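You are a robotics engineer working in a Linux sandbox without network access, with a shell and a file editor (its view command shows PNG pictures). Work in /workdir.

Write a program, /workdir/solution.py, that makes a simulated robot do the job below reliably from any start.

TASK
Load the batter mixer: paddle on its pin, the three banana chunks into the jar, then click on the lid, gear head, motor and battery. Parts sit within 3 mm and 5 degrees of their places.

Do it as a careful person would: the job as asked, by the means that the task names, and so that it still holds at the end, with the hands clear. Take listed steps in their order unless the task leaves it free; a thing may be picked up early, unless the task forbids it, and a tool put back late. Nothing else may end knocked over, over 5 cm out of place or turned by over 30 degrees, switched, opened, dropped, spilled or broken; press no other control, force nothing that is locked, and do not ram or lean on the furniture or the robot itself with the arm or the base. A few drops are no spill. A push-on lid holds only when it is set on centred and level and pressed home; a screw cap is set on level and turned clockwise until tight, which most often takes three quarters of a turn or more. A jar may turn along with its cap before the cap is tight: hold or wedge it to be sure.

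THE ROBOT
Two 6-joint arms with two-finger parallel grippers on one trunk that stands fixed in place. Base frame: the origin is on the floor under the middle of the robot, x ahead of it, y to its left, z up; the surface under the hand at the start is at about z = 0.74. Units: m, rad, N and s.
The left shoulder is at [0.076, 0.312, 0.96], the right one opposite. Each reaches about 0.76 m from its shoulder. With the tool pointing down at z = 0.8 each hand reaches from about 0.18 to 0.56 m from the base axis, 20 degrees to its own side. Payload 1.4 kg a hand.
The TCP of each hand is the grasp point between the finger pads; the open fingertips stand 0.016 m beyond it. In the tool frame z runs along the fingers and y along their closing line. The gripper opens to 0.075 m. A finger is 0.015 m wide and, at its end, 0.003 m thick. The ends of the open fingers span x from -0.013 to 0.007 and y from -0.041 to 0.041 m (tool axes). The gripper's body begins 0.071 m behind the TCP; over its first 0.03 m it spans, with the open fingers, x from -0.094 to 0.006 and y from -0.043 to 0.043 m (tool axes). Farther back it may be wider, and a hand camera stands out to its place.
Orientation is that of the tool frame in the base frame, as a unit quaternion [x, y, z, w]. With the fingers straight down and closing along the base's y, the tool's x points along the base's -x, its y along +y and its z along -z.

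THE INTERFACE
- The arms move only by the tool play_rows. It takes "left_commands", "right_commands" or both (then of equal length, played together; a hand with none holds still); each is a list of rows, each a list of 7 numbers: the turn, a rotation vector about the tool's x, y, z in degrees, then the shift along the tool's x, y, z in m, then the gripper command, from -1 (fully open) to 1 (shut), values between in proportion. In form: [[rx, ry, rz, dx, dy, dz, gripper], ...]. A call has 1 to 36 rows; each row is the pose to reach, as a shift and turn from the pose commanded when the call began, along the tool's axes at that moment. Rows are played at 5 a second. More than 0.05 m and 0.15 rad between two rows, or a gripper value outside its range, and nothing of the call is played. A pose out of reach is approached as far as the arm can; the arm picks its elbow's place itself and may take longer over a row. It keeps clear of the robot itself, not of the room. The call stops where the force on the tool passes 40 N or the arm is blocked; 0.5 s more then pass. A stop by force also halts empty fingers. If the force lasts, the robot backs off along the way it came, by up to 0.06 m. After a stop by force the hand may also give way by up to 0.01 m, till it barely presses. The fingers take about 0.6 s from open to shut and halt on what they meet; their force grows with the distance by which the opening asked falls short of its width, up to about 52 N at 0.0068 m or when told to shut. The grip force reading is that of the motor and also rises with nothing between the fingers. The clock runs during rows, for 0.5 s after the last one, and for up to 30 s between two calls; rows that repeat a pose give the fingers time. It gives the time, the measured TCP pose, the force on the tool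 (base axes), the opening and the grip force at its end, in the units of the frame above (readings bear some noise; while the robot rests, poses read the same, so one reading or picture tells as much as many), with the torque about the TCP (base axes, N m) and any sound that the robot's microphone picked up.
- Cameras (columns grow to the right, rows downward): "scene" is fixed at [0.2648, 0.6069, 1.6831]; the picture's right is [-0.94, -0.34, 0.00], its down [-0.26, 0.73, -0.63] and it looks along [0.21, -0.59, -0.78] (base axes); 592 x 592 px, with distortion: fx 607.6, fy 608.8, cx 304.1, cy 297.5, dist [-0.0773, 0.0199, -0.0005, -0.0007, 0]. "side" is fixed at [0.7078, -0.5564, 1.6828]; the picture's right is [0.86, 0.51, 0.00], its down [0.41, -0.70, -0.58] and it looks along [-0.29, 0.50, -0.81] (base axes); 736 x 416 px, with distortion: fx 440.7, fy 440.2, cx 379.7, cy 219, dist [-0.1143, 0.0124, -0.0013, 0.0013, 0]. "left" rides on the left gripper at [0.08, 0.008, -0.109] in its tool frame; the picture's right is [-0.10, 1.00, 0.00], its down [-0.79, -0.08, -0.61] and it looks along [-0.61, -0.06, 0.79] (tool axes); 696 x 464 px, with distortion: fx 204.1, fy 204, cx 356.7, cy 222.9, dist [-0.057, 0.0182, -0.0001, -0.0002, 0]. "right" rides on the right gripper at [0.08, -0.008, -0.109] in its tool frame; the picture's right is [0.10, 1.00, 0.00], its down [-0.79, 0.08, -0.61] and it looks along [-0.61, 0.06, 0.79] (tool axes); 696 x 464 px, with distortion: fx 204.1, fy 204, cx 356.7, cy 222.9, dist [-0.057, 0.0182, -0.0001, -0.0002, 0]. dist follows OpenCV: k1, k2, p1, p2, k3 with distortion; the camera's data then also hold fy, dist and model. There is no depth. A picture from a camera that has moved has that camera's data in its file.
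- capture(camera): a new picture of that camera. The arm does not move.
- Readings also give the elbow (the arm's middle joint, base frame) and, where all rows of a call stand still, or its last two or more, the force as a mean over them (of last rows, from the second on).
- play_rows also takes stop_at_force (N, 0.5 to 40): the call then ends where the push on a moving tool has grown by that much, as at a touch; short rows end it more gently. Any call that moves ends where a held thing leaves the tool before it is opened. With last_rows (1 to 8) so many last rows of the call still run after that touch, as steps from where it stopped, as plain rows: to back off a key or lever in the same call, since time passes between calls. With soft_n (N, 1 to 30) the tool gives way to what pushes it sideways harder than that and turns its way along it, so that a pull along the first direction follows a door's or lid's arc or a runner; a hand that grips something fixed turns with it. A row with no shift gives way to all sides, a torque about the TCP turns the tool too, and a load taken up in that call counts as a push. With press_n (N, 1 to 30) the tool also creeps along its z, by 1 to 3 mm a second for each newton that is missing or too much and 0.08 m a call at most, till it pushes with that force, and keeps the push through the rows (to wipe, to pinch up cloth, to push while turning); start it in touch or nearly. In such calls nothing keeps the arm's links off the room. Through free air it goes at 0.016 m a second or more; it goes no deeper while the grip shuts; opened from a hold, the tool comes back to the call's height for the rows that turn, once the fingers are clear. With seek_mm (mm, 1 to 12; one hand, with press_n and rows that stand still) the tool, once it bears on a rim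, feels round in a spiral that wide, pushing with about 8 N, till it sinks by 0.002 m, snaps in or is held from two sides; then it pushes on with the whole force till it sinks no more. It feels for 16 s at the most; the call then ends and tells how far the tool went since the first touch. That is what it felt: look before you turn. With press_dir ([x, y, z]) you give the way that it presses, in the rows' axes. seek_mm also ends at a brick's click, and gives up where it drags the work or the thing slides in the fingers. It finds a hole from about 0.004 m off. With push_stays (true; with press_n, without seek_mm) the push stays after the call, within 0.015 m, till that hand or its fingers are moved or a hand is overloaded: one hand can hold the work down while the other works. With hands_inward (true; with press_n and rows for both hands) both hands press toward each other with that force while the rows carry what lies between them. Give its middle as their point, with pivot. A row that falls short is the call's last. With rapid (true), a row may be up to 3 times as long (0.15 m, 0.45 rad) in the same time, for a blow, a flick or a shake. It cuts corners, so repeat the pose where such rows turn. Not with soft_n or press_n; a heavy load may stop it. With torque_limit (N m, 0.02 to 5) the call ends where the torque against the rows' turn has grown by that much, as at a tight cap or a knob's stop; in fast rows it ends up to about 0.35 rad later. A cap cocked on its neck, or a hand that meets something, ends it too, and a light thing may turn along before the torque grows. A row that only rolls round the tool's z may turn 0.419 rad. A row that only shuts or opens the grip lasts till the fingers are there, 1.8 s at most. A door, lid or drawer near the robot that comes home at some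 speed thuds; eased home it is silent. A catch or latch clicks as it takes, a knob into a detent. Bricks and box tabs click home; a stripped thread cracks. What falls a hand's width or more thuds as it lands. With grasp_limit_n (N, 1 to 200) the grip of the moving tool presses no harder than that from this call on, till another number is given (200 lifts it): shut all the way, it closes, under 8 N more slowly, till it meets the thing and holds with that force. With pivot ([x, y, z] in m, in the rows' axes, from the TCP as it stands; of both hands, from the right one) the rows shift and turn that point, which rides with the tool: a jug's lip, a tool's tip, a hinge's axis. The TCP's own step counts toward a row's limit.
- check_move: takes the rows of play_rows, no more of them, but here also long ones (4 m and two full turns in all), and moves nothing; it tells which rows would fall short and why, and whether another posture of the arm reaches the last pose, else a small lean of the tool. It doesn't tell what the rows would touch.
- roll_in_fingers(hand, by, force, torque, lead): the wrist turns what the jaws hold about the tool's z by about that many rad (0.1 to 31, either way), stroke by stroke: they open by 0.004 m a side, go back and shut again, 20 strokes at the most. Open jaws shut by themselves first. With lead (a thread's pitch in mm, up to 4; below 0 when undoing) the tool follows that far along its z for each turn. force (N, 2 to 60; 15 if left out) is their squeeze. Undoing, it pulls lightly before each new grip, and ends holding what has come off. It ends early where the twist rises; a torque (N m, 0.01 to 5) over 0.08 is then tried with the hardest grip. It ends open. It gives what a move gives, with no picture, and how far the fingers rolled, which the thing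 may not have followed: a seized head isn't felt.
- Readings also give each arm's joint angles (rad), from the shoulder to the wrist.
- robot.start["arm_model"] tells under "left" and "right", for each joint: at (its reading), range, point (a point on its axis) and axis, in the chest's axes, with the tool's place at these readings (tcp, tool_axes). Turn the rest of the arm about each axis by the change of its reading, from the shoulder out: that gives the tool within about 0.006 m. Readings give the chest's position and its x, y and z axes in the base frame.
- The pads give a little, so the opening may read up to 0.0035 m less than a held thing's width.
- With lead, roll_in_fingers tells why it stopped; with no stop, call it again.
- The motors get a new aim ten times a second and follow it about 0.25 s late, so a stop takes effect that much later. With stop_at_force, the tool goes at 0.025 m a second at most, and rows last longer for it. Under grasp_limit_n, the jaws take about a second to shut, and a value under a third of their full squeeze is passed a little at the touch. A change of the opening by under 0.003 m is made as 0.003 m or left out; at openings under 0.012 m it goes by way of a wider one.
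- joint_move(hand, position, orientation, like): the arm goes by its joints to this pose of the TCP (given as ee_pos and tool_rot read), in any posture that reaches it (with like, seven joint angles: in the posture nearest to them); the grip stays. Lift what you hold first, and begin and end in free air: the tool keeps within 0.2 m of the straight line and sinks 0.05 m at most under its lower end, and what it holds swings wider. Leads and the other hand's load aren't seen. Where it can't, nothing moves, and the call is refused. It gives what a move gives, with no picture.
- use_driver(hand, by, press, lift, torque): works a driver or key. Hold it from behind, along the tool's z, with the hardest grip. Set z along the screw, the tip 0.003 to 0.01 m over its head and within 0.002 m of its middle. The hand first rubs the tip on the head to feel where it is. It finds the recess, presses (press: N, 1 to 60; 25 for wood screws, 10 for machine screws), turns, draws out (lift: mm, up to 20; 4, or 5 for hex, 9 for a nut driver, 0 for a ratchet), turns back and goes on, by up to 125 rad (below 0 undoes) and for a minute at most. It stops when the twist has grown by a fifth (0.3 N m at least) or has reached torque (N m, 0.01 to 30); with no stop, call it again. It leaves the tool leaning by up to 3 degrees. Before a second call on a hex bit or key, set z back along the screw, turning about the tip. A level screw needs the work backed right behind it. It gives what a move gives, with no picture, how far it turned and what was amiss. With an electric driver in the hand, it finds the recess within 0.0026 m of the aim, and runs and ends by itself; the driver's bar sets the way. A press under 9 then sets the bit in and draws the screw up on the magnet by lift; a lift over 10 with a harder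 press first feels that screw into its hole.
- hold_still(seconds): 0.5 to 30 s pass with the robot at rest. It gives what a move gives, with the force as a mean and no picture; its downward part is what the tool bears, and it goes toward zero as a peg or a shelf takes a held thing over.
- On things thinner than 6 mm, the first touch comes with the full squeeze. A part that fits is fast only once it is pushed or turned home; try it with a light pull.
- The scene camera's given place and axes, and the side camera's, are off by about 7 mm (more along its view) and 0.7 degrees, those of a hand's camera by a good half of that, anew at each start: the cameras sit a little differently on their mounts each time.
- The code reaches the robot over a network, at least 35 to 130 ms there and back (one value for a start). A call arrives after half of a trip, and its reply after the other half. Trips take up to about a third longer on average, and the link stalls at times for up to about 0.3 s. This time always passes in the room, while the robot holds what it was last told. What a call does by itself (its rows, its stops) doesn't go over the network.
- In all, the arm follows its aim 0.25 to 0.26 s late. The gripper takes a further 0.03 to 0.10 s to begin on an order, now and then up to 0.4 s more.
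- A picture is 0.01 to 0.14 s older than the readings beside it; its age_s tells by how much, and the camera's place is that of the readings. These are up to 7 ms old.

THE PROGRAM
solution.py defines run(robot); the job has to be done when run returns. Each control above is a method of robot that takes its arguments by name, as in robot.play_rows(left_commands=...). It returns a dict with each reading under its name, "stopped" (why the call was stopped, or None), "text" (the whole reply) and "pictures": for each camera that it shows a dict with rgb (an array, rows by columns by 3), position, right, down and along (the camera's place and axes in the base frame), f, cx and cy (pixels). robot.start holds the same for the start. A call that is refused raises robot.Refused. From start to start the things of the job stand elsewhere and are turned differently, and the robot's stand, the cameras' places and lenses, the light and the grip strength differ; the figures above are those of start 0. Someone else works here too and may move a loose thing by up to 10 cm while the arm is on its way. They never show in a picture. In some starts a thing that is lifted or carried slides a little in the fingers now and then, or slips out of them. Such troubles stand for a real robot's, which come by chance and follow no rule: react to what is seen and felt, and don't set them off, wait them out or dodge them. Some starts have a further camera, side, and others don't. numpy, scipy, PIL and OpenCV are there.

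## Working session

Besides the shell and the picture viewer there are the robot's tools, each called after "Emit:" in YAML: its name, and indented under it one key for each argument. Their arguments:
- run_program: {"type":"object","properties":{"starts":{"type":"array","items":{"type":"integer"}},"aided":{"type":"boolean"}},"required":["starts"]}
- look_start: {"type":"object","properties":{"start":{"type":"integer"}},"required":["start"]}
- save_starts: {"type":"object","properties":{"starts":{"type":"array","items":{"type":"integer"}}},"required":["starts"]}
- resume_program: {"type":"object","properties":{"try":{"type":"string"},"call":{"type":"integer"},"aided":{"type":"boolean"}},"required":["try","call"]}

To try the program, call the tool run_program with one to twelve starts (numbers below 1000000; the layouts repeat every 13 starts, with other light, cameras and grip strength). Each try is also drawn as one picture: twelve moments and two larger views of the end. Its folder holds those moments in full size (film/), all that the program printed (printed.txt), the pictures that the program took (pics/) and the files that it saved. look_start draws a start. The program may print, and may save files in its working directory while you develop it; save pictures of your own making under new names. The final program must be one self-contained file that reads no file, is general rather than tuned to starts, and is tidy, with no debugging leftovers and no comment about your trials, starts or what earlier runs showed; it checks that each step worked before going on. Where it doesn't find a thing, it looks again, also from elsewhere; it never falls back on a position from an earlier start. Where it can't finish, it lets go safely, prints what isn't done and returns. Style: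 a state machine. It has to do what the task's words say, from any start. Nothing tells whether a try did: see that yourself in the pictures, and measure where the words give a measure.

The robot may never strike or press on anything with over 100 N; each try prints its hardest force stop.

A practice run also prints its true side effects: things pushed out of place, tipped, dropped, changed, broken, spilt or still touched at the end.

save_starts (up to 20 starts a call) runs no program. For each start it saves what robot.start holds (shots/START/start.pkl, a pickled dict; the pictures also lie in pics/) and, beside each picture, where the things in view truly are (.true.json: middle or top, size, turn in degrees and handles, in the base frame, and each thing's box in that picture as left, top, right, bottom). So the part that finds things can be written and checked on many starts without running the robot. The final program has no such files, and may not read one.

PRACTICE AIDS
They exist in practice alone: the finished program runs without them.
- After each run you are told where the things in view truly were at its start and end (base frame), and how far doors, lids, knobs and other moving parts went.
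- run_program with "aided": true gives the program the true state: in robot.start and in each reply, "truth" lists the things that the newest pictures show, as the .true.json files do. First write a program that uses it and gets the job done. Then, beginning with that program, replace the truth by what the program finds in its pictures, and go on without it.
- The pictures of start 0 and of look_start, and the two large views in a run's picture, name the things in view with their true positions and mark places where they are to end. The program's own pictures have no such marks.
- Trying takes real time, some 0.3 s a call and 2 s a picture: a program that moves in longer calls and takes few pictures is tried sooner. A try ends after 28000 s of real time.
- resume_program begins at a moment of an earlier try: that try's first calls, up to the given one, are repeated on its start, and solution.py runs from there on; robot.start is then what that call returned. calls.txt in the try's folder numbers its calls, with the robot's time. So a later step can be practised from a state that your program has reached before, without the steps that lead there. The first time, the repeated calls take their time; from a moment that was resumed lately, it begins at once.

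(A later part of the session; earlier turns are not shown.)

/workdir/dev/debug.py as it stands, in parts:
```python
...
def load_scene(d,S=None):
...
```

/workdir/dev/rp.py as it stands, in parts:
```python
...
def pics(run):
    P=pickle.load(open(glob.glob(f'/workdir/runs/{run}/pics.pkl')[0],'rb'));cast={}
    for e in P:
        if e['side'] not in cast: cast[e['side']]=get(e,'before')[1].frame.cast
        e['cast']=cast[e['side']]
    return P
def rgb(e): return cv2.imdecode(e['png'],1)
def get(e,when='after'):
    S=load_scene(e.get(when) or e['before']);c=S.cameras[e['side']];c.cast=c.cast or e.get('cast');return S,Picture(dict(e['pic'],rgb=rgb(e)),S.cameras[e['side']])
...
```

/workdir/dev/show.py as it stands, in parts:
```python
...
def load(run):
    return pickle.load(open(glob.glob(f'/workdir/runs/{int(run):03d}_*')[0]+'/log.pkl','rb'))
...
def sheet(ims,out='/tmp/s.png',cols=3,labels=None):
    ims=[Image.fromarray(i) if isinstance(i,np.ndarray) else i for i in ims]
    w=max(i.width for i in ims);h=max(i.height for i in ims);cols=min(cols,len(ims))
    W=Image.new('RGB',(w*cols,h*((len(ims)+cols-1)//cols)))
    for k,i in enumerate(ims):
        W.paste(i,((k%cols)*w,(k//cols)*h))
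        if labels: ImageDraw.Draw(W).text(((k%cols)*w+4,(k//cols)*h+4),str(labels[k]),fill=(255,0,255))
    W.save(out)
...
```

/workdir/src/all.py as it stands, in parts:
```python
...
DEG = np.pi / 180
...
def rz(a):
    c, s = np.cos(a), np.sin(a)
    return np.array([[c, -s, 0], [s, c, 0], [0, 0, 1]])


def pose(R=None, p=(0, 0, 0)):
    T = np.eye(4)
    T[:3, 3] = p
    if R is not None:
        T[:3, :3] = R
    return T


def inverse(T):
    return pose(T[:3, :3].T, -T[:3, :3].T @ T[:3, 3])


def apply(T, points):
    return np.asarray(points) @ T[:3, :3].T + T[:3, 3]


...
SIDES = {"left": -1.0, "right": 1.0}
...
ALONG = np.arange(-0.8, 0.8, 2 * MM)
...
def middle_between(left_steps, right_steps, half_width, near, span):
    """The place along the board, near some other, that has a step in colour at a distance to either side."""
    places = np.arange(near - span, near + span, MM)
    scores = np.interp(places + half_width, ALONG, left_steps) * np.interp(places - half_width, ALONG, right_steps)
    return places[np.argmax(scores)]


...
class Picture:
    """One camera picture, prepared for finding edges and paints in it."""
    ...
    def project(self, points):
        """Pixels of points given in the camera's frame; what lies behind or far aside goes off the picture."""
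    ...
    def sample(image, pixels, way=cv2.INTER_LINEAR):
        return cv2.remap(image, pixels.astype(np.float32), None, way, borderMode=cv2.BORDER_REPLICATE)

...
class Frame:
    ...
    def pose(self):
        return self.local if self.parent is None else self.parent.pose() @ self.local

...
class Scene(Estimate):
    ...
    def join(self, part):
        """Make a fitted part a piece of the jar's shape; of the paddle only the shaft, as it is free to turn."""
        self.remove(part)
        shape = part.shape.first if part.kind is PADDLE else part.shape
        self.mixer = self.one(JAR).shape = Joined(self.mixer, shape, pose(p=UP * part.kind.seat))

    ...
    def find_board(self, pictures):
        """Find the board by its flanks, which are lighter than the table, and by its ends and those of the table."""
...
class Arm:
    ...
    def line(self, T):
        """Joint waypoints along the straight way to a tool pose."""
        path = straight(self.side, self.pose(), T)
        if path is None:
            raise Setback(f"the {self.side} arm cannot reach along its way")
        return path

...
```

```bash
cd /workdir; cat dev/debug.py dev/mk.sh dev/bd5.py dev/lf.py dev/faults.py dev/rp.py dev/fl.py; grep -n "BOARD\|TABLE_TOP\|PLINTH\|CABINET" src/p1_math.py src/p2_shapes.py
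```

```text
# ======== debug
import pickle, time, os, sys, traceback
np.set_printoptions(precision=1, suppress=True, linewidth=170)
KINDS={k.name:k for k in (JAR,SAUCER,PADDLE,CHUNK,LID,GEAR,MOTOR,BATTERY,PEG)}
TRUE={'mixer jar':JAR,'mixing paddle':PADDLE,'banana chunk':CHUNK,'splash lid':LID,'gear head':GEAR,'motor unit':MOTOR,'battery pack':BATTERY,'banana saucer':SAUCER}
class Dbg: calls=[];n=0;pics=[];job=None;log=None;truth=[];t0=time.time();quiet=0;t=0;state=''
def depth(m): return 1+depth(m.first) if isinstance(m,Joined) else 0
def dump_scene(S):
    return dict(frames=[(type(f).__name__,getattr(f,'side',None) or (f.kind.name if isinstance(f,Thing) else None),S.frames.index(f.parent) if f.parent in S.frames else None,f.local.copy(),getattr(f,'joints',None),{k:v for k,v in vars(f).items() if isinstance(v,(int,float,bool,tuple))}) for f in S.frames],cov=S.covariance.copy(),widths=dict(S.widths),board=S.board,table=S.table,depth=depth(S.mixer))
def load_scene(d,S=None):
    S=S or Scene(PARKED);del S.frames[4:]
    for i,(tp,name,par,local,joints,more) in enumerate(d['frames']):
        if i>=4: S.frames.append(Thing(KINDS[name],local))
        S.frames[i].local=local;vars(S.frames[i]).update(more)
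        if joints is not None: S.frames[i].joints=joints
    for f,e in zip(S.frames,d['frames']): f.parent=None if e[2] is None else S.frames[e[2]]
    S.mixer=JAR.shape
    for k in (PADDLE,LID,GEAR,MOTOR,BATTERY)[:d.get('depth',0)]: S.mixer=Joined(S.mixer,k.shape.first if k is PADDLE else k.shape,pose(p=UP*k.seat))
    if S.one(JAR): S.one(JAR).shape=S.mixer
    S.covariance=d['cov'].copy();S.widths=dict(d['widths']);S.board=d["board"];S.table=d.get("table",0);return S
def L(*a):
    if Dbg.log: print(*a,file=Dbg.log,flush=True)
def wrap(cls,name,after):
    f=getattr(cls,name)
    def g(self,*a,**k):
        r=f(self,*a,**k);after(self,r,*a,**k);return r
    setattr(cls,name,g)
def held_note():
    j=Dbg.job
    if j and j.thing and j.jar and j.thing in j.scene.frames and j.thing.kind is not CHUNK and j.thing.parent is not None:
        o=(inverse(j.seat())@j.thing.pose())[:3,3];t=j.offset()[2]
        if np.hypot(*o[:2])<.03: return f'off {np.array2string(j.jar.pose()[:3,:3]@o*1000,precision=2)} tilt {t/DEG:.1f}'
    return ''
def close_pics(S):
    for e in Dbg.pics[-4:]: e.setdefault('after',dump_scene(S))
_call=Body.call
def call(self,control,**k):
    close_pics(self.scene) if control!='capture' else 0;Dbg.n+=1;r=_call(self,control,**k);Dbg.t=r['time'];Dbg.last=r;Dbg.calls.append(dict(n=Dbg.n,state=Dbg.state,k=k,r={a:b for a,b in r.items() if a not in('pictures','truth')},q={s:self.scene.tools[s].joints.copy() for s in SIDES},off={s:self.scene.tools[s].local.copy() for s in SIDES},before={s:self.arms[s].aim for s in SIDES},weight={s:self.arms[s].weight for s in SIDES}))
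    if control=='capture': return r
    h=k.get('hand') or [s for s in SIDES if s+'_commands' in k][0] if control!='hold_still' else Dbg.job.arm.side
    if control=='hold_still': k['hand']=h;L('   hold_still',r[h+'_grip_force'])
    extra=[l for l in r['text'].split('\n') if not l.startswith(('left_','right_','time','chest','truth','left joints','right joints'))]
    if Dbg.state in VERBOSE or extra: L(f"   #{Dbg.n} {h[0]} n{len(k.get(h+'_commands',()))} F{np.array(r[h+'_force'])} w{r[h+'_grip_width']*1000:.1f} g{r[h+'_grip_force']}",held_note(),' | '.join(extra)[:200])
    return r
Body.call=call
def picture(self,side):
    Dbg.n+=1;r=self.robot.capture(camera=side);d=r['pictures'][side];Dbg.truth=r.get('truth') or []
    Dbg.pics.append(dict(n=Dbg.n,side=side,state=Dbg.state,pic={k:v for k,v in d.items() if k!='rgb'},png=cv2.imencode('.png',np.asarray(d['rgb']))[1],before=dump_scene(self.scene),truth=Dbg.truth))
    j=Dbg.job;tn=''
    if j.thing and j.thing.kind is not CHUNK:
        a=[t for t in Dbg.truth if TRUE.get(t['name']) is j.thing.kind];b=[t for t in Dbg.truth if t['name']=='mixer jar']
        if a and b and np.linalg.norm(np.array(a[0]['centre'][:2])-b[0]['centre'][:2])<.03: tn=f"TRUE d{(np.array(a[0]['centre'])-b[0]['centre'])[:2]*1000} foot{(a[0]['foot_top_z'][0]-b[0]['foot_top_z'][0])*1000:.0f} tilt{a[0]['tilt']} jar{b[0]['centre']}"
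    L(f'  pic{len(Dbg.pics)-1} #{Dbg.n} {side}',tn);return Picture(d,self.scene.cameras[side])
Body.picture=picture
def err(t):
    c=[x for x in Dbg.truth if TRUE.get(x['name']) is t.kind]
    if not c: return ''
    x=min(c,key=lambda x:np.linalg.norm(t.middle()-x['centre']));return f"e{(t.middle()-x['centre'])*1000} tl{angle_between(t.pose()[:3,2],UP)/DEG:.0f}/{x['tilt']}"
def on_fit(self,r,picture,frame,shape,*a,**k):
    Dbg.q=r
    if isinstance(frame,Thing): frame.q=r or 0.0
wrap(Estimate,'fit',on_fit)
wrap(Scene,'refit',lambda s,r,p,t,*a,**k: r is not None and not Dbg.quiet and (t.parent or t is Dbg.job.thing or t.kind is JAR or not r) and L(f'     {t.kind.name} {"ok" if r else "FAIL"} {Dbg.q:.2f}',err(t) if t.parent is None else '',held_note() if t is Dbg.job.thing else ''))
def on_find(s,r,p,k,*a,**kw):
    L('     find',k.name,r and f'{r.q:.2f} {err(r)}')
wrap(Scene,'find',on_find)
wrap(Scene,'find_board',lambda s,r,p:L('     board',np.round(s.board[:2,3],3).tolist(),round(np.arctan2(s.board[1,0],s.board[0,0])/DEG,1),[(t['centre'],t['yaw']) for t in Dbg.truth if 'board' in t['name']]))
def on_pick(s,r,*a,**k):
    if r: G=r.grasp;L(f'     pick {r.side} c{r.cost:.1f} th{np.arctan2(-G[2,0],-G[2,2])/DEG:.0f} sk{np.arcsin(G[2,1])/DEG:.0f} h{G[2,3]*1000:.0f} staged={r.staged} q{solve_joints(r.side,s.thing.pose()@G)/DEG}')
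    else: L('     pick none')
wrap(Planner,'pick',on_pick)
_hold=Job.check_hold
def check_hold(self,*a):
    Dbg.quiet=1;b=self.thing.local;T=None
    try: res=_hold(self,*a)
    finally: Dbg.quiet=0
    t=self.thing;S=self.scene;sv=S.save();q=S.fit(a[0],t,t.shape,S.screens(a[0],t),9);S.restore(sv)
    L(f'     hold q{q:.2f} slid {np.linalg.norm((t.local@inverse(b))[:3,3])*1000:.1f}mm {angle_between(b[:3,2],t.local[:3,2])/DEG:.1f}deg w{self.arm.width*1000:.1f}',held_note());return res
Job.check_hold=check_hold
wrap(Arm,'pinch',lambda s,r,w:L('     pinch',[(round(c['r'][s.side+'_grip_width']*1000,1),c['r'][s.side+'_grip_force']) for c in Dbg.calls[-18:] if c['state']==Dbg.state and c['r'][s.side+'_grip_width']<.0295]))
_settle=Arm.settle
def settle(self,goal,point,tol):
    n=Dbg.n;_settle(self,goal,point,tol);L(f'     settle {Dbg.n-n} calls',jacobian(self.side,goal,point)[:3]@(goal-self.joints)*1000,'lag',(self.aim-self.tool.joints-self.bend(self.joints,UP*self.weight))/DEG)
Arm.settle=settle
def on_contents(s,r,p):
    if getattr(Dbg,'cont',None) is not None and Dbg.job.thing not in s.scene.frames:
        c=r-Dbg.cont;c=abs(c-np.median(c));L('     contents',[round(float(np.mean(c>t)),3) for t in (.05,.1,.15,.2)],'in view',round(np.mean(r>0),2))
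    Dbg.cont=r
wrap(Job,'jar_contents',on_contents)
def state(name):
    f=getattr(Job,name)
    def g(self):
        Dbg.state=name;L(f'== {name} {self.steps[0].name if self.steps else ""} #{Dbg.n} t={Dbg.t:.0f} real={time.time()-Dbg.t0:.0f}')
        if name in SAVE_AT:
            d={k:v for k,v in vars(self).items() if k not in('body','scene','arms','thing','arm','steps','pick','survey','fallen','phantoms','handle')}
            pickle.dump(dict(n=Dbg.n,state=name,scene=dump_scene(self.scene),vars=d,steps=[k.name for k in self.steps],fallen=[k.name for k in self.fallen],pick=self.pick and tuple(self.pick),handle=self.handle and tuple(self.handle),thing=self.scene.frames.index(self.thing) if self.thing in self.scene.frames else None,arm=self.arm and self.arm.side,arms={s:{k:v for k,v in vars(a).items() if k not in('body','tool')} for s,a in self.arms.items()}),open(f'state{Dbg.n}_{name}.pkl','wb'))
        if STOP(self,name): return None
        try: return f(self)
        except Setback as e: L("  !! ",e);raise
        except Exception: L("  !! EXC",traceback.format_exc());raise
    g.__name__=name;setattr(Job,name,g)
SAVE_AT=('choose','carry','insert','recover','stage');VERBOSE=('insert','press','release','stage','make_room','regrip');RESUME=None;STOP=lambda job,name:False
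for n in 'survey choose approach grasp carry stage drop make_room align aim insert press regrip release inspect recover finish give_up'.split(): state(n)
def run(robot):
    Dbg.log=open('log.txt','w');Dbg.pics=[];Dbg.calls=[];Dbg.n=0;Dbg.t0=time.time();job=Dbg.job=Job(robot)
    if RESUME:
        d=pickle.load(open(RESUME,'rb'));load_scene(d['scene'],job.scene);vars(job).update(d['vars']);job.steps=[KINDS[k] for k in d['steps']];Dbg.n=d['n'];job.fallen={KINDS[k] for k in d.get('fallen',())}
        job.pick=d['pick'] and Pick(*d['pick']);job.handle=d.get('handle') and Pick(*d['handle']);job.thing=d['thing'] and job.scene.frames[d['thing']];job.arm=d['arm'] and job.arms[d['arm']]
        for s,v in d['arms'].items(): vars(job.arms[s]).update(v)
        job.survey=getattr(job,d['state'])
    try: job.run()
    except Exception: L(traceback.format_exc());print(traceback.format_exc()[-500:])
    finally: close_pics(job.scene);pickle.dump(Dbg.calls,open('calls.pkl','wb'));pickle.dump(Dbg.pics,open('pics.pkl','wb'));print('left to do',len(job.steps),'calls',Dbg.n,'real %.0f'%(time.time()-Dbg.t0))
#!/bin/bash
# usage: mk.sh [python lines appended]
cd /workdir; cat src/p[0-9]*.py dev/debug.py > solution.py; for a in "$@"; do echo "$a" >> solution.py; done; python3 -m py_compile solution.py
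from rp import *
# board found anew from later pictures of both parked arms
cv2.setNumThreads(1)
for f in sorted(glob.glob('/workdir/runs/0[34][0-9]_*/pics.pkl')):
    run=f.split('/')[3]
    if run<'037': continue
    P=pics(run);tb=[t for e in P for t in e['truth'] if 'board' in t['name']]
    if not tb: continue
    tb=tb[0];out=[]
    for a,b in zip(P[:-1],P[1:]):
        if a['state']==b['state'] and a['state'] in('recover','finish') and b['n']==a['n']+1 and a['side']!=b['side'] and len(out)<3:
            S=load_scene(b.get('after') or b['before']);ps={}
            for e in (a,b):
                S.cameras[e['side']].cast=e['cast'];ps[e['side']]=Picture(dict(e['pic'],rgb=rgb(e)),S.cameras[e['side']])
            jt=[t for t in a['truth']+b['truth'] if t['name']=='mixer jar']
            if not jt or not S.one(JAR): continue
            g=(S.one(JAR).pose()[:2,3]-jt[0]['centre'][:2])
            fmt=lambda B:'%3.0f %3.0f %4.1f'%(*((B[:2,3]-tb['centre'][:2]-g)*1000),np.arctan2(B[1,0],B[0,0])/DEG-tb['yaw']-90)
            old=fmt(S.board);t0=time.time();S.find_board([ps[s] for s in SIDES]);out.append(f"{a['state'][0]}[{old} -> {fmt(S.board)}]")
    print(run,*out,'%.1fs'%(time.time()-t0),flush=True)
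from rp import *
runs=['042_start%d'%i for i in (403,404,405,406,407,408,409,410,411,412,413,415)]+['038_start271']
ims=[];lab=[]
for run in runs:
    P=pics(run);tb=[t for e in P for t in e['truth'] if 'board' in t['name']][0]
    row=[]
    for e in P[:2]:
        S,p=get(e);B=S.board
        y,z=np.meshgrid(np.arange(.5,-.5,-.0025),np.arange(.26,-.03,-.0025))
        pts=np.dstack([.135+.35*z,y,z]);u=p.project(apply(inverse(p.frame.pose())@B,pts))
        im=cv2.remap(rgb(e),u.astype(np.float32),None,cv2.INTER_LINEAR)
        for k in range(-4,5): cv2.line(im,(200-k*40,108),(200-k*40,116),(0,0,255))
        row.append(im)
    ims.append(np.hstack(row));lab.append(run[4:]+' L%d'%(int(run[9:])%13))
sheet(ims,cols=2,labels=lab,path='/tmp/lf.png') if 'path' in sheet.__code__.co_varnames else (sheet(ims,cols=2,labels=lab),os.rename('/tmp/s.png','/tmp/lf.png'))

# ======== practice faults
JARS={0:(.564,.035),1:(.54,.006),6:(.528,.062),7:(.546,.055),8:(.497,-.138),9:(.506,-.036),10:(.557,.056),11:(.582,-.118),12:(.54,.091)}
JARS.update({0: (0.564, 0.035), 1: (0.54, 0.006), 2: (0.567, -0.097), 3: (0.505, 0.12), 4: (0.566, -0.007), 5: (0.52, 0.028), 6: (0.528, 0.062), 7: (0.546, 0.055), 8: (0.497, -0.138), 9: (0.506, -0.036), 10: (0.557, 0.056), 11: (0.582, -0.118), 12: (0.54, 0.091)})
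PLAN={0:[('slip',PADDLE,6)],1:[('slip',PADDLE,7)],2:[('slip',PADDLE,5)],6:[('slip',PADDLE,6)],12:[('slip',PADDLE,7)],10:[]}
class F: todo=[];rows=None
def take(what,kind):
    for f in F.todo:
        if f[0]==what and f[1] is kind: F.todo.remove(f);L('  FAULT',what,kind.name);return f
_carry,_press,_aim,_play,_run=Job.carry,Job.press,Job.aim,Arm.play,run
def carry(self):
    f=take('slip',self.thing.kind) or (not self.pick.staged and take('slip2',self.thing.kind));F.rows=f[2] if f else None
    return _carry(self)
def play(self,aims):
    if F.rows is None or not self.weight: return _play(self,aims)
    n,F.rows,g=F.rows,None,self.grip
    _play(self,list(aims)[:n]);self.set_opening(self.width+12*MM);self.body.call('hold_still',seconds=1);self.grip=g;_play(self,[self.aim]);self.body.forget_aims()
    raise Setback('practice slip')
def press(self):
    global PRESSES
    keep=PRESSES
    if take('weak',self.thing.kind): PRESSES=(2,)
    try: return _press(self)
    finally: PRESSES=keep
def aim(self):
    if take('quit',self.thing.kind): self.setbacks=MOST_SETBACKS;raise Setback('practice quit')
    return _aim(self)
Job.carry,Job.press,Job.aim,Arm.play=carry,press,aim,play
def run(robot):
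    c=[t['centre'] for t in robot.start['truth'] if t['name']=='mixer jar'][0]
    lay=min(JARS,key=lambda l:np.hypot(JARS[l][0]-c[0],JARS[l][1]-c[1]));F.todo=list(PLAN.get(lay,[]));F.rows=None;print('layout',lay,[(f[0],f[1].name) for f in F.todo]);_run(robot)
from lib import *
src=open('/workdir/dev/debug.py').read();exec(src[:src.index('def L(*a)')])
def pics(run):
    P=pickle.load(open(glob.glob(f'/workdir/runs/{run}/pics.pkl')[0],'rb'));cast={}
    for e in P:
        if e['side'] not in cast: cast[e['side']]=get(e,'before')[1].frame.cast
        e['cast']=cast[e['side']]
    return P
def rgb(e): return cv2.imdecode(e['png'],1)
def get(e,when='after'):
    S=load_scene(e.get(when) or e['before']);c=S.cameras[e['side']];c.cast=c.cast or e.get('cast');return S,Picture(dict(e['pic'],rgb=rgb(e)),S.cameras[e['side']])
def drawn(e,sc=1,box=None,when='after',dots=True):
    S,p=get(e,when);tr=[Trace(p,t.shape,t.pose(),S.screens(p,t),4) for t in S.things() if t.kind is not PEG] if dots else []
    im=overlay(rgb(e),tr,sc,box)
    if S.board is not None and box is None:
        u=p.project(apply(inverse(p.frame.pose())@S.board,[(x*.12,y,0) for x in(1,-1) for y in np.linspace(-.43,.43,30)]+[(x,y*.43,0) for y in(1,-1) for x in np.linspace(-.12,.12,12)]))
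        for v in u: cv2.circle(im,tuple((v*sc).astype(int).tolist()),1,(0,0,255),-1)
    return cv2.rotate(im,cv2.ROTATE_180)
if __name__=='__main__':
    a=sys.argv;ims=[];lab=[];sc=float(os.environ.get('SC',1));box=eval(os.environ.get('BOX','None'))
    for spec in a[1:]:
        run,idx=spec.split(':');P=pics(run)
        for i in eval('['+idx+']'): ims.append(drawn(P[i],sc,box,os.environ.get('WHEN','after'),not os.environ.get('RAW')));lab.append(f"{run} {i} {P[i]['state']} {P[i]['side']}")
    sheet(ims,cols=int(os.environ.get('COLS',2)),labels=lab)
from t11 import *
ORDER=(PADDLE,LID,GEAR,MOTOR,BATTERY)
def scene(n,k):
    rng=np.random.default_rng(n);L=n%13;S=build(L,0,rng)
    t=S.one(k) if k is not CHUNK else min(S.things(k),key=lambda x:x.middle()[0])
    if k is PADDLE: S.add(Thing(PEG,t.pose()))
    else:
        S.add(Thing(PEG,S.one(PADDLE).pose()))
        if k is not CHUNK:
            for c in S.things(CHUNK): S.remove(c)
        for o in ORDER:
            if o is k or (k is CHUNK and o is LID): break
            S.join(S.one(o))
    for _ in range(200):
        a=rng.uniform(0,1)**2;m=t.middle()*(1-a)+a*S.one(JAR).middle()+rng.normal(0,.04,3)
        R=rz(rng.uniform(0,6.28))@(ry(90*DEG)@rz(90*DEG) if k is not LID else np.eye(3))
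        if k in(GEAR,BATTERY) and n%3==0: R=rx(np.pi) if k is BATTERY else rx(np.pi)@ry(0*DEG)
        T=pose(R,m-R[:,2]*k.shape.height/2);lev=BOARD_TOP if S.over_board(m)>0 else TABLE_TOP
        T=lifted(T,lev-apply(T,k.shape.skin)[:,2].min());P=apply(T,k.shape.skin)
        if apply(inverse(S.board),P)[:,0].max()>.125 or (lev==TABLE_TOP and BOARD.distance(apply(inverse(S.board),P)).min()<0): continue
        if all(o.shape.distance(apply(inverse(o.pose()),P)).min()>.001 and np.hypot(*(o.middle()-m)[:2])>min(o.shape.radius,.06) for o in S.things() if o is not t): break
    t.local=T;return S,t
def job(a):
    n,name=a;k=KINDS[name];S,t=scene(n,k);t0=time.time();m=t.middle();T=t.pose()
    try: r=handle(S,t,[])
    except Exception as e: r='EXC '+repr(e)
    return f'{n} {name[:5]} {(m[:2]*100).round().astype(int)} h{np.arctan2(T[1,2],T[0,2])/DEG:.0f} up{T[2,2]:.0f}'+r+f' {time.time()-t0:.0f}s'
KINDS={k.name:k for k in (PADDLE,CHUNK,LID,GEAR,MOTOR,BATTERY)}
if __name__=='__main__':
    with Pool(2) as p:
        for o in p.imap(job,[(n,k) for k in sys.argv[2].split(',') for n in eval(sys.argv[1])]): print(o,flush=True)
src/p2_shapes.py:303:TABLE_TOP, BOARD_TOP, TABLE_HALF_WIDTH = 0.740, 0.754, 0.542
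src/p2_shapes.py:304:BOARD_SIZE = np.array([0.12, 0.43])
src/p2_shapes.py:305:BOARD = Block(box((-120, 120), (-430, 430), (-14, 0)), 200)
src/p2_shapes.py:306:CABINET = Block(box((-900, -150), (550, 1200), (-700, 130)), 2000)
src/p2_shapes.py:307:PLINTH = Block(box((-170, 188), (-450, 450), (600, 890)), 500)
```

```bash
cd /workdir; ls shots | head -50 | tr '\n' ' '; python3 -c "
import json
d=json.load(open('shots/2/pics/000_scene.true.json')) if __import__('os').path.exists('shots/2/pics/000_scene.true.json') else None
print(json.dumps(d)[:3000])"; ls shots/2/pics; sed -n 1,153p src/p1_math.py | head -60; sed -n 225,307p src/p2_shapes.py
```

```text
0 1 10 1003 11 12 13 14 15 16 17 18 19 2 20 21 22 23 24 25 26 29 3 36 4 49 5 5008 6 7 77777 8 9 {"time_s": 0.0, "things": [{"name": "mixer jar", "centre": [0.567, -0.097, 0.804], "size": [0.116, 0.116, 0.1], "yaw": 83.0, "tilt": 0, "foot_top_z": [0.754, 0.854], "box": [135, 250, 208, 335]}, {"name": "mixing paddle", "centre": [0.494, 0.166, 0.8], "size": [0.08, 0.016, 0.092], "yaw": -14.0, "tilt": 0, "foot_top_z": [0.754, 0.846], "box": [235, 361, 287, 408]}, {"name": "banana chunk", "centre": [0.491, 0.322, 0.772], "size": [0.029, 0.028, 0.027], "yaw": -89.0, "tilt": 0, "foot_top_z": [0.759, 0.786], "box": [290, 463, 313, 492]}, {"name": "banana chunk", "centre": [0.487, 0.263, 0.772], "size": [0.029, 0.028, 0.027], "yaw": -39.0, "tilt": 0, "foot_top_z": [0.759, 0.786], "box": [277, 429, 299, 457]}, {"name": "banana chunk", "centre": [0.541, 0.289, 0.772], "size": [0.029, 0.028, 0.027], "yaw": 11.0, "tilt": 0, "foot_top_z": [0.759, 0.786], "box": [247, 457, 270, 485]}, {"name": "splash lid", "centre": [0.591, -0.313, 0.771], "size": [0.114, 0.114, 0.034], "yaw": -175.0, "tilt": 0, "foot_top_z": [0.754, 0.788], "box": [112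, 233, 168, 267]}, {"name": "gear head", "centre": [0.448, -0.267, 0.776], "size": [0.052, 0.052, 0.044], "yaw": 14.0, "tilt": 0, "foot_top_z": [0.754, 0.798], "box": [199, 228, 226, 256]}, {"name": "motor unit", "centre": [0.574, 0.101, 0.777], "size": [0.047, 0.047, 0.088], "yaw": 130.0, "tilt": 90, "foot_top_z": [0.754, 0.801], "box": [167, 355, 227, 402]}, {"name": "battery pack", "centre": [0.57, -0.439, 0.772], "size": [0.047, 0.047, 0.036], "yaw": -109.0, "tilt": 0, "foot_top_z": [0.754, 0.79], "box": [127, 202, 151, 226]}, {"name": "banana saucer", "centre": [0.507, 0.292, 0.76], "size": [0.15, 0.15, 0.012], "yaw": -89.0, "tilt": 0, "foot_top_z": [0.754, 0.766], "box": [228, 423, 337, 516]}]}
000_left.json
000_left.png
000_left.true.json
000_right.json
000_right.png
000_right.true.json
000_scene.json
000_scene.png
000_scene.true.json
000_side.json
000_side.png
000_side.true.json
"""Load the batter mixer: paddle on its pin, three banana chunks into the jar, then lid, gear head, motor and battery.

The hand cameras find each thing by fitting its shape to their pictures. A state machine (Job) takes the things up one
by one, measures them against the jar, sets them in and presses them till they click, and looks again after a setback.
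"""

import itertools
import re
from collections import namedtuple

import cv2
import numpy as np
from scipy.ndimage import gaussian_filter1d, maximum_filter1d
from scipy.spatial import ConvexHull
from scipy.spatial.transform import Rotation

MM = 0.001
DEG = np.pi / 180
UP = np.array([0.0, 0.0, 1.0])


# ---------------------------------------------------------------- geometry

def unit(v):
    v = np.asarray(v, float)
    return v / np.maximum(np.linalg.norm(v, axis=-1, keepdims=True), 1e-12)


def turn(vector):
    return cv2.Rodrigues(np.asarray(vector, float))[0]


def turn_vector(R):
    return Rotation.from_matrix(R).as_rotvec()


def turn_between(a, b):
    normal = np.cross(a, b)
    return turn(unit(normal) * np.arctan2(np.linalg.norm(normal), a @ b))


def angle_between(a, b):
    return np.arctan2(np.linalg.norm(np.cross(a, b)), a @ b)


def rx(a):
    c, s = np.cos(a), np.sin(a)
    return np.array([[1, 0, 0], [0, c, -s], [0, s, c]])


def ry(a):
    c, s = np.cos(a), np.sin(a)
    return np.array([[c, 0, s], [0, 1, 0], [-s, 0, c]])


def rz(a):
    c, s = np.cos(a), np.sin(a)
    return np.array([[c, -s, 0], [s, c, 0], [0, 0, 1]])




def arm_blocks(side, q, width):
    """All of an arm's solids, each with its pose."""
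    T, points, axes = chain(side, q)
    blocks = [(block, T @ place) for block, place in gripper_blocks(width)] + [(CAMERA_CASE[side], T)]
    for block, a, b in zip((WRIST_LINK, FORE_LINK, UPPER_LINK), points[3:0:-1], points[4:1:-1]):
        blocks.append((block, pose(np.column_stack([np.cross(axes[1], unit(b - a)), axes[1], unit(b - a)]), a)))
    return blocks


def finger_edges(width):
    """The edges of the fingers that the hand's own camera sees against the room."""
    lines = []
    for sign in (1, -1):
        for corners, inward in ((FINGER_BACK, 1), (FINGER_FRONT, -1)):
            lines.append(((corners + [0, width / 2, 0]) * [1, sign, 1], (0, inward * sign, 0)))
        tip = np.array([(7, 0.4, 15.6), (7, 2.2, 15.6)]) * MM
        lines.append(((tip + [0, width / 2, 0]) * [1, sign, 1], (0, 0, -1)))
    return Wire(lines, ANY)


class Kind:
    """A sort of thing: its shape, the patch of paint that gives it away, and how it is held and fitted.

    patch: (paint, height, inner radius, outer radius); grip: (radius, heights for the pads, the best first);
    seat: the height of its foot over the jar's foot when home; travel: how far it slides in to get there.
    Lengths are in mm, the weight is in N; enough: the share of its edges that has to show for it to count as seen.
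    """

    def __init__(self, name, shape, patch, grip=(0,), seat=0, travel=0, weight=0, enough=0.5):
        self.name, self.shape, self.weight, self.enough = name, shape, weight, enough
        self.paint, self.patch = patch[0], np.array(patch[1:]) * MM
        self.grip_radius, self.grip_heights = grip[0] * MM, np.array(grip[1:]) * MM
        self.opening = min(2 * self.grip_radius + 20 * MM, OPENING)
        self.seat, self.travel = seat * MM, travel * MM


JAR = Kind("jar", Turned(
    [(0, 0, ANY), (58.1, 0, DARK), (58.1, 4.2, DARK), (50.1, 7, ANY, "-"), (53.5, 101, ANY, "o"), (51, 101, ANY, "-"),
     (47.6, 24.7, ANY, "o"), (8, 24.7, ANY, "-"), (8, 26.4, ANY, "-"), (2.8, 26.4, ANY, "-"), (2.8, 65.5, ANY, "-"),
     (0, 66, ANY)],
    opaque=[(0, 0), (58, 0), (58, 4.2), (47.6, 7), (47.6, 24.7), (0, 24.7)],
    bulk=[(0, 0), (58, 0), (58, 5), (51, 7), (54, 101), (50.5, 101), (47.5, 25), (0, 25)]),
    (DARK, 4, 48, 60), (23,), weight=4.6, enough=0.38)
JAR_FILLING = Turned([(0, 0, ANY), (54, 0, ANY), (54, 75, ANY), (0, 75, ANY)])
SAUCER = Kind("saucer", Turned(
    [(0, 0, ANY), (50, 0, BLUE, "-x"), (75, 11, BLUE, "-x"), (75, 11.8, BLUE, "o"), (50, 5, BLUE, "-"), (0, 5, BLUE)],
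    opaque=[(0, 0), (50, 0), (50, 4), (0, 4)]), (BLUE, 9, 40, 72), enough=0.4)
PADDLE = Kind("paddle", Joined(
    Turned([(0, 0, ANY), (8, 0, WHITE), (8, 69.5, WHITE), (5, 69.5, ANY, "-"), (5, 88, ANY, "-"), (3, 91.5, ANY),
            (0, 91.5, ANY)]),
    Turned([(0, -40, WHITE), (2.5, -39.2, WHITE), (3.85, -36.5, WHITE, "-"), (3.85, 36.5, WHITE, "-"),
            (2.5, 39.2, WHITE), (0, 40, WHITE)]), pose(ry(np.pi / 2), UP * 4.1 * MM)),
    (WHITE, 38, 0, 9), (8, 60, 64), seat=26.4, travel=39, weight=0.15)
CHUNK = Kind("banana chunk", Turned(
    [(0, 0, BANANA), (14.4, 0, BANANA), (14.4, 26.4, BANANA, "+"), (0, 26.4, BANANA)]), (BANANA, 16, 0, 13),
    (14, 23, 14), weight=0.15)
LID = Kind("lid", Turned(
    [(0, 0, ANY), (49, 0, TEAL, "-x"), (49, 6.7, TEAL, "-"), (56.8, 6.7, TEAL), (56.8, 11, TEAL), (48, 10.3, ANY),
     (20, 10.1, TEAL), (20, 33.2, TEAL), (6.1, 33.2, ANY, "o"), (6.1, 20, ANY, "-"), (0, 20, ANY)]),
    (TEAL, 10, 46, 58), (20, 30), seat=93, travel=17, weight=0.4)
GEAR = Kind("gear head", Turned(
    [(0, 14.2, ANY), (20.5, 14.2, ANY, "-"), (20.5, 0, DARK, "-"), (25.8, 0, DARK), (25.8, 25.2, DARK),
     (23.5, 31.5, DARK), (11.9, 31.5, ANY), (11.9, 40, ANY), (9.8, 43.5, ANY), (0, 43.5, ANY)]),
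    (DARK, 18, 0, 23), (25.8, 21, 24), seat=112, travel=14.2, weight=0.6)
MOTOR = Kind("motor", Turned(
    [(0, 12, ANY), (12.5, 12, ANY, "-"), (12.5, 0, ANY, "+"), (23.4, 0, ANY), (23.4, 23.4, TEAL), (23.4, 55.5, ANY),
     (23.4, 76.8, ANY), (21.3, 77.9, ANY), (14.8, 77.9, DARK), (14.8, 85.8, DARK), (12.1, 87.5, DARK),
     (0, 87.5, DARK)]),
    (TEAL, 39.5, 0, 16), (23.4, 45, 55, 33, 22, 13), seat=143.6, travel=12, weight=1.5, enough=0.45)
BATTERY = Kind("battery", Turned(
    [(0, 10, ANY), (16, 10, ANY, "-"), (16, 0, ORANGE, "+"), (23.45, 0, ORANGE), (23.45, 31.3, ORANGE),
     (22.2, 34, ORANGE), (19.65, 36, ORANGE), (8.1, 36, ANY), (0, 36, ANY)]),
    (ORANGE, 20, 0, 20), (23.45, 21, 26), seat=221.6, travel=9.6, weight=0.8)

PEG = Kind("peg", Turned([(0, 0, ANY), (3, 0, ANY), (3, 30, ANY), (0, 30, ANY)]), (ANY, 0, 0, 0))

TABLE_TOP, BOARD_TOP, TABLE_HALF_WIDTH = 0.740, 0.754, 0.542
BOARD_SIZE = np.array([0.12, 0.43])
BOARD = Block(box((-120, 120), (-430, 430), (-14, 0)), 200)
CABINET = Block(box((-900, -150), (550, 1200), (-700, 130)), 2000)
PLINTH = Block(box((-170, 188), (-450, 450), (600, 890)), 500)
```

View /workdir/start0/pics/000_scene.png

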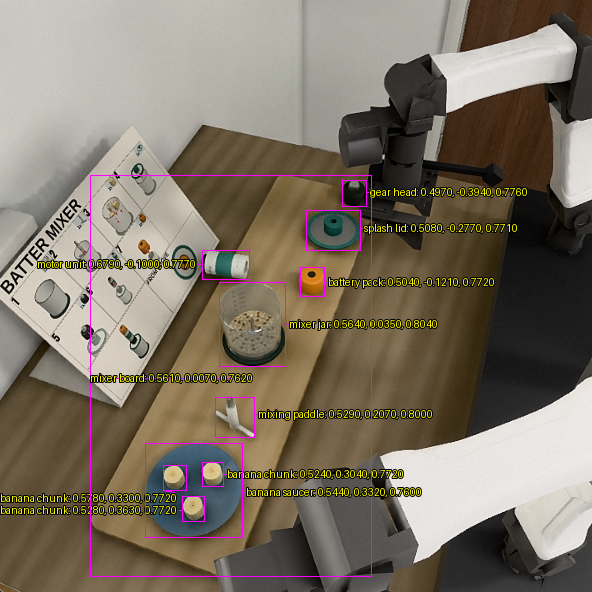

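```bash
cd /workdir/dev; cat lib.py | head -60; cat > lf2.py <<'E'
from lib import *
import json
ims=[];lab=[]
for L in range(13):
    d=f'/workdir/shots/{L}/pics/';c=json.load(open(d+'000_scene.json'));im=cv2.imread(d+'000_scene.png')
    tb=None
    for f in glob.glob(f'/workdir/shots/*/pics/*.true.json'):
        if int(f.split('/')[3])%13==L:
            for t in json.load(open(f))['things']:
                if 'board' in t['name']: tb=t
    if tb is None: print(L,'no board');continue
    B=pose(rz((tb['yaw']+90)*DEG),(*tb['centre'][:2],0.74))
    x,y=np.meshgrid(np.arange(.42,0,-.0025),np.arange(.6,-.6,-.0025),indexing='ij')
    P=apply(B,np.dstack([x,y,0*x]))-c['position']
    Pc=np.dstack([P@c['right'],P@c['down'],P@c['along']]).reshape(-1,3)
    K=np.array([[c['f'],0,c['cx']],[0,c.get('fy',c['f']),c['cy']],[0,0,1]])
    u=cv2.projectPoints(Pc,np.zeros(3),np.zeros(3),K,np.array(c['dist'],float))[0].reshape(*x.shape,2)
    r=cv2.remap(im,u.astype(np.float32),None,cv2.INTER_LINEAR)
    for k in range(-5,6): cv2.line(r,(240-k*40,0),(240-k*40,168),(0,0,255) if k==0 else (0,160,255),1)
    for k in (.1,.2,.3,.4): cv2.line(r,(0,int((.42-k)*400)),(480,int((.42-k)*400)),(0,160,255),1)
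    ims.append(r);lab.append(f'L{L}');print(L,tb['centre'],tb['yaw'],np.round(c['position'],2))
sheet(ims,cols=3,labels=lab)
E
OMP_NUM_THREADS=1 python3 lf2.py
```

```text
import sys,os,glob,pickle,json,time
import numpy as np
def source(upto=99): return ''.join(open(f).read() for f in sorted(glob.glob(os.environ.get('SRC','/workdir/src')+'/p[0-9]*.py')) if int(os.path.basename(f)[1])<=upto)
exec(compile(source(),'/workdir/src/all.py','exec'))
open('/workdir/src/all.py','w').write(source())
from show import sheet,load,caps
np.set_printoptions(precision=2,suppress=True,linewidth=170)
NAMES={'mixer jar':JAR,'mixing paddle':PADDLE,'banana chunk':CHUNK,'splash lid':LID,'gear head':GEAR,'motor unit':MOTOR,'battery pack':BATTERY,'banana saucer':SAUCER}
def true_pose(t):
    R=rz(t['yaw']*DEG)@ry(t['tilt']*DEG);p=np.array(t['centre'])-R[:,2]*t['size'][2]/2
    if t['tilt']==0: p[2]=t['foot_top_z'][0]
    return pose(R,p)
def things(i):
    th={}
    for f in glob.glob(f'/workdir/shots/{i}/pics/*.true.json'):
        for t in json.load(open(f))['things']: th[t['name'],tuple(t['centre'])]=t
    return list(th.values())
def start(i): return pickle.load(open(f'/workdir/shots/{i}/start.pkl','rb'))
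STARTS=sorted(map(int,os.listdir('/workdir/shots')))
def overlay(rgb,traces,sc=2,box=None):
    x0=y0=0
    if box is not None:
        x0,y0=max(0,int(box[0])),max(0,int(box[1]));rgb=rgb[y0:int(box[3]),x0:int(box[2])]
    im=cv2.resize(np.ascontiguousarray(rgb),None,fx=sc,fy=sc,interpolation=cv2.INTER_CUBIC)
    for t in traces:
        for u in t.pixels: cv2.circle(im,tuple(np.round(((u-[x0,y0]+.5)*sc-.5)*16).astype(int).tolist()),int(8+sc*2),(255,0,0),-1,cv2.LINE_AA,4)
    return im
def layout(L):
    th={}
    for i in STARTS:
        if i%13==L:
            for t in things(i): th.setdefault((t['name'],tuple(np.round(np.array(t['centre'][:2])/.03)) if 'chunk' in t['name'] else 0),(i,t))
    return th
0 [0.561, 0.007, 0.762] -90.0 [0.26 0.61 1.68]
1 [0.519, -0.013, 0.762] -91.0 [0.86 0.65 1.49]
2 [0.528, -0.033, 0.762] -89.0 [0.65 0.74 1.46]
3 no board
4 [0.518, 0.002, 0.762] -90.0 [0.8  0.59 1.48]
5 no board
6 [0.57, 0.05, 0.762] -90.0 [0.3  0.73 1.55]
7 no board
8 no board
9 [0.51, -0.053, 0.762] -91.0 [-0.07  0.76  2.27]
10 [0.554, -0.004, 0.762] -92.0 [0.23 0.5  1.73]
11 [0.522, -0.08, 0.762] -87.0 [-0.16 -0.62  1.86]
12 [0.511, 0.054, 0.762] -91.0 [0.17 0.43 1.69]
```

View /tmp/s.png

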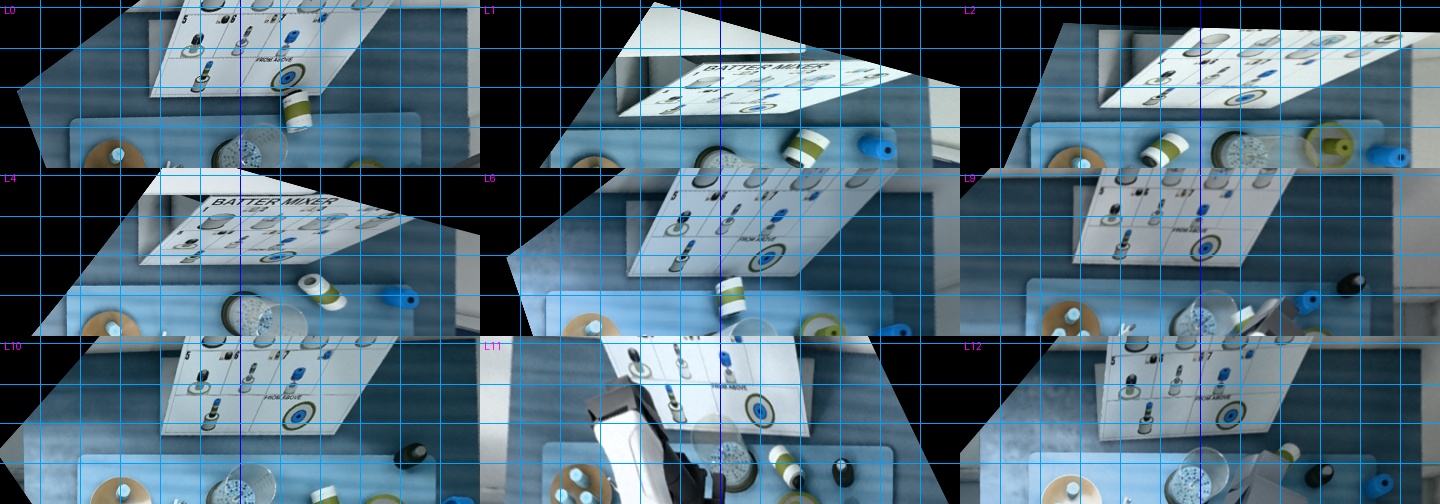

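```bash
cd /workdir/dev; cat > lf3.py <<'E'
from lib import *
c=json.load(open('/workdir/start0/pics/000_scene.json'))
K=np.array([[c['f'],0,c['cx']],[0,c.get('fy',c['f']),c['cy']],[0,0,1]])
def ray(u):
    n=cv2.undistortPoints(np.array([[u]],float),K,np.array(c['dist'],float))[0,0];return n[0]*np.array(c['right'])+n[1]*np.array(c['down'])+c['along']
e=np.array(c['position'])
def hit(u,k,v): r=ray(u);return e+r*(v-e[k])/r[k]
np.set_printoptions(precision=3)
a=hit((218,246),2,.74);b=hit((122,407),2,.74);t=hit((133,127),1,a[1]);print(a,b,t,(t-a)[0]/(t-a)[2],np.linalg.norm(t-a),hit((30,377),2,.74),hit((204,125),2,.74), 'board corners',hit((281,175),2,.754),hit((92,526),2,.754))
E
OMP_NUM_THREADS=1 python3 lf3.py; grep -n "class Block" -A32 ../src/p2_shapes.py; grep -n "def box" -A6 ../src/p*.py; cat t11.py | head -60; cat sv.py
```

```text
[ 0.739 -0.176  0.74 ] [0.737 0.233 0.74 ] [ 0.881 -0.176  1.01 ] 0.5251473368738203 0.3050495060196696 [0.928 0.238 0.74 ] [ 0.956 -0.558  0.74 ] board corners [ 0.689 -0.423  0.754] [0.67  0.435 0.754]
156:class Block:
157-    """A convex solid, from its corners in mm."""
158-
159-    def __init__(self, corners, grain=10):
160-        corners = np.array(corners, float) * MM
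161-        hull = ConvexHull(corners)
162-        self.planes = np.unique(hull.equations.round(7), axis=0)
163-        sides = {tuple(sorted(pair)) for face in hull.simplices for pair in itertools.combinations(face, 2)}
164-        points = np.vstack([np.linspace(a, b, 2 + int(np.linalg.norm(a - b) / MM / grain))
165-                            for a, b in corners[np.array(sorted(sides))]])
166-        spread = np.unique(np.round(points / (grain * MM)), axis=0, return_index=True)[1]
167-        self.corners, self.middle = corners[hull.vertices], corners.mean(axis=0)
168-        self.points = np.vstack([self.corners, points[spread]])
169-        self.span = np.linalg.norm(corners - self.middle, axis=1).max()
170-
171-    def distance(self, points):
172-        return (points @ self.planes[:, :3].T + self.planes[:, 3]).max(axis=-1)
173-
174-    def hides(self, points, eye, margin=1.5 * MM):
175-        start = points @ self.planes[:, :3].T + self.planes[:, 3] - margin
176-        rate = (eye - points) @ self.planes[:, :3].T
177-        crossing = -start / np.where(abs(rate) < 1e-9, 1e-9, rate)
178-        enter = np.where(rate <= -1e-9, crossing, 0).max(axis=1)
179-        leave = np.where(rate > -1e-9, crossing, 1).min(axis=1)
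180-        return np.maximum(enter, 0) < np.minimum(leave, 1)
181-
182-
183-def box(xs, ys, zs):
184-    return list(itertools.product(xs, ys, zs))
185-
186-
187-OPENING = 0.075
188-FINGER_BACK = np.array([(-6.3, 0.45, 14.3), (-9.7, 0.35, 10), (-15, 0.4, 4.1), (-20, 0.6, -1.9), (-25, 0.9, -7.5),
../src/p2_shapes.py:183:def box(xs, ys, zs):
../src/p2_shapes.py-184-    return list(itertools.product(xs, ys, zs))
../src/p2_shapes.py-185-
../src/p2_shapes.py-186-
../src/p2_shapes.py-187-OPENING = 0.075
../src/p2_shapes.py-188-FINGER_BACK = np.array([(-6.3, 0.45, 14.3), (-9.7, 0.35, 10), (-15, 0.4, 4.1), (-20, 0.6, -1.9), (-25, 0.9, -7.5),
../src/p2_shapes.py-189-                        (-30.3, 1.3, -13.2), (-35.7, 1.75, -18.5), (-40, 1.85, -25)]) * MM
from t7 import *
def parts(S,side,q,op,t):
    R=Room(S,side,op,close=[t]);T,blocks=forward(side,q),arm_blocks(side,q,op);out={}
    names='f1 f1b f2 f2b palm cuff cam wrist fore upper'.split()
    for nm,(b,pl) in zip(names,blocks):
        p=apply(pl,b.points);out[nm+'/floor']=R.floor_slack(p,0)
        for th in S.things():
            out[nm+'/'+th.kind.name]=min(th.shape.distance(apply(inverse(th.pose()),p)).min(),b.distance(apply(inverse(pl),apply(th.pose(),th.shape.skin))).min())
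    return ' '.join(f'{k}:{v*1000:.0f}' for k,v in sorted(out.items(),key=lambda e:e[1])[:6])
if __name__=='__main__':
  for L in eval(sys.argv[1]):
    S=build(L%13,0,np.random.default_rng(L) if L>=26 else None)
    for t in S.things(CHUNK): S.remove(t)
    for k in (PADDLE,LID,GEAR): S.join(S.one(k))
    t=S.one(MOTOR);pk=Planner(S,t).pick();T=t.pose()@pk.grasp
    print(L,t.middle(),S.one(JAR).middle(),S.board[:3,3],pk.cost,desc(pk.side,T))
    for W in picking(T,MOTOR): print('   ',parts(S,pk.side,solve_joints(pk.side,W),pk.opening,t))
from rp import *
from multiprocessing import Pool
Q=lambda r,h:np.array(r[h+'_joint angles'])[[0,1,3,4,5,6]]
def cases():
    if os.environ.get('ONLY'): return sorted(glob.glob('/workdir/runs/'+os.environ['ONLY']+'/pics.pkl'))
    out=[]
    for f in sorted(glob.glob('/workdir/runs/010_*/sv.pkl')): out.append(f)
    for f in sorted(glob.glob('/workdir/runs/0[3-9]*/pics.pkl')+glob.glob('/workdir/runs/013*/pics.pkl')): out.append(f)
    return out
def job(f):
    i=int(f.split('start')[1].split('/')[0]);D=pickle.load(open(f,'rb'))
    if f.endswith('sv.pkl'):
        th=list({(t['name'],tuple(t['centre'])):t for e in D for t in e[4]}.values());S=Scene({h:Q(D[-1][2],h) for h in SIDES})
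        ps={D[j][0]:Picture(D[j][3],S.cameras[D[j][0]]) for j in (2,5)}
    else:
        if D[0]['state']!='survey' or not D[0]['truth']: return None
        th=D[0]['truth']+D[1]['truth'];S=Scene({fr[1]:fr[4] for fr in D[0]['before']['frames'][:2]});ps={e['side']:Picture(dict(e['pic'],rgb=rgb(e)),S.cameras[e['side']]) for e in D[:2]}
    J=Job.__new__(Job);J.scene=S;J.steps=list(STEPS);J.fallen=set();J.phantoms=[];t0=time.time();P=[ps[s] for s in SIDES]
    for s in SIDES: S.align_camera(ps[s],s)
    J.gather(P,[JAR,SAUCER]);S.find_board(P);J.gather(P,SEARCH_ORDER)
    txt=f'{i} L{i%13} {time.time()-t0:.0f}s '
    for k in NAMES.values():
        if not S.things(k): txt+=f' NO-{k.name}'
        for t in S.things(k):
            c=[x for x in th if NAMES.get(x['name']) is k]
            if not c: continue
            tt=min(c,key=lambda x:np.linalg.norm(t.middle()-x['centre']));sv=S.save();q=max(S.fit(p,t,t.shape,S.screens(p,t),9) or 0 for p in P)
            txt+=f" {k.name[:3]} {q:.2f}/{np.linalg.norm(t.middle()-tt['centre'])*1000:.0f}"
            if k in(GEAR,MOTOR,BATTERY): txt+=f"/{angle_between(t.pose()[:3,2],UP)/DEG-tt['tilt']:.0f}"
            if k is MOTOR: txt+=f"h{np.arctan2(t.pose()[1,2],t.pose()[0,2])/DEG:.0f}"
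    return txt,i,dump_scene(S)
if __name__=='__main__':
    cv2.setNumThreads(1)
    with Pool(2) as p: out=[o for o in p.map(job,cases()) if o]
    for o in sorted(out,key=lambda o:o[1]%13): print(o[0])
    pickle.dump([(o[1],o[2]) for o in out],open('surveys.pkl','wb'))
```

```bash
cd /workdir/dev; cat > lf4.py <<'E'
from rp import *
cv2.setNumThreads(1)
FACE=np.dstack(np.broadcast_arrays(0.165+0.52*np.linspace(0.01,0.13,25),ALONG[:,None],np.linspace(0.01,0.13,25)))
def leaf(S,ps):
    ends=[]
    for sign,p in zip((1,-1),ps):
        u=p.project(apply(inverse(p.frame.pose())@S.board,FACE))
        c=np.log(p.sample(p.smooth,u)[...,2]+6);light=np.median(c,axis=1)
        d=-sign*gaussian_filter1d(light,6,order=1)*15
        ends.append(np.maximum(d,0.01))
    return middle_between(*ends,0.21,0,0.2),ends
out={}
for f in sorted(glob.glob('/workdir/runs/0[34][0-9]_*/pics.pkl')):
    run=f.split('/')[3]
    if run<'034': continue
    P=pics(run)
    if P[0]['state']!='survey': continue
    r=[]
    for a,b in zip(P[:-1],P[1:]):
        if a['state']==b['state'] and a['state'] in('survey','recover','finish') and b['n']==a['n']+1 and a['side']!=b['side'] and len(r)<3:
            S=load_scene(b.get('after') or b['before']);ps={}
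            for e in (a,b):
                S.cameras[e['side']].cast=e['cast'];ps[e['side']]=Picture(dict(e['pic'],rgb=rgb(e)),S.cameras[e['side']])
            pp=[ps[s] for s in SIDES];S.find_board(pp);y,ends=leaf(S,pp);r.append('%d'%(y*1000))
    out.setdefault(int(run.split('start')[1])%13,[]).append('/'.join(r))
for L in sorted(out): print(L,*out[L])
E
OMP_NUM_THREADS=1 timeout 560 python3 lf4.py
```

```text
0 18/22 18/20 18/20/22 20/22/20 173/22
1 40/52 46/38 46/46/48 46/46/46 40/105
2 45/44 44/156/-12 46/45/46 48/44 50/64/46
3 0/0/-11 -11/-9/-11 -7/-16/-9
4 32/95/28 32/46
5 12 13/6
6 140/24 142/26 136/12/132 15/16/20 14/175/12 148/-5/93 138/31 199/176/26
7 121/6/2 114/30 90/62/4 118/2
8 18/20/20 18/14/19 18/22 17/20
9 110/106 118/115 115/101/94 125/117 115/114
10 16/149/14 16/42 18/114/118 16/10 16/16 14/14
11 -19/-13/-12 -19/-25/-22 -19/-22 -21/30/196
12 62/42/45 50/46 59/46 52/52/48 50/48
```

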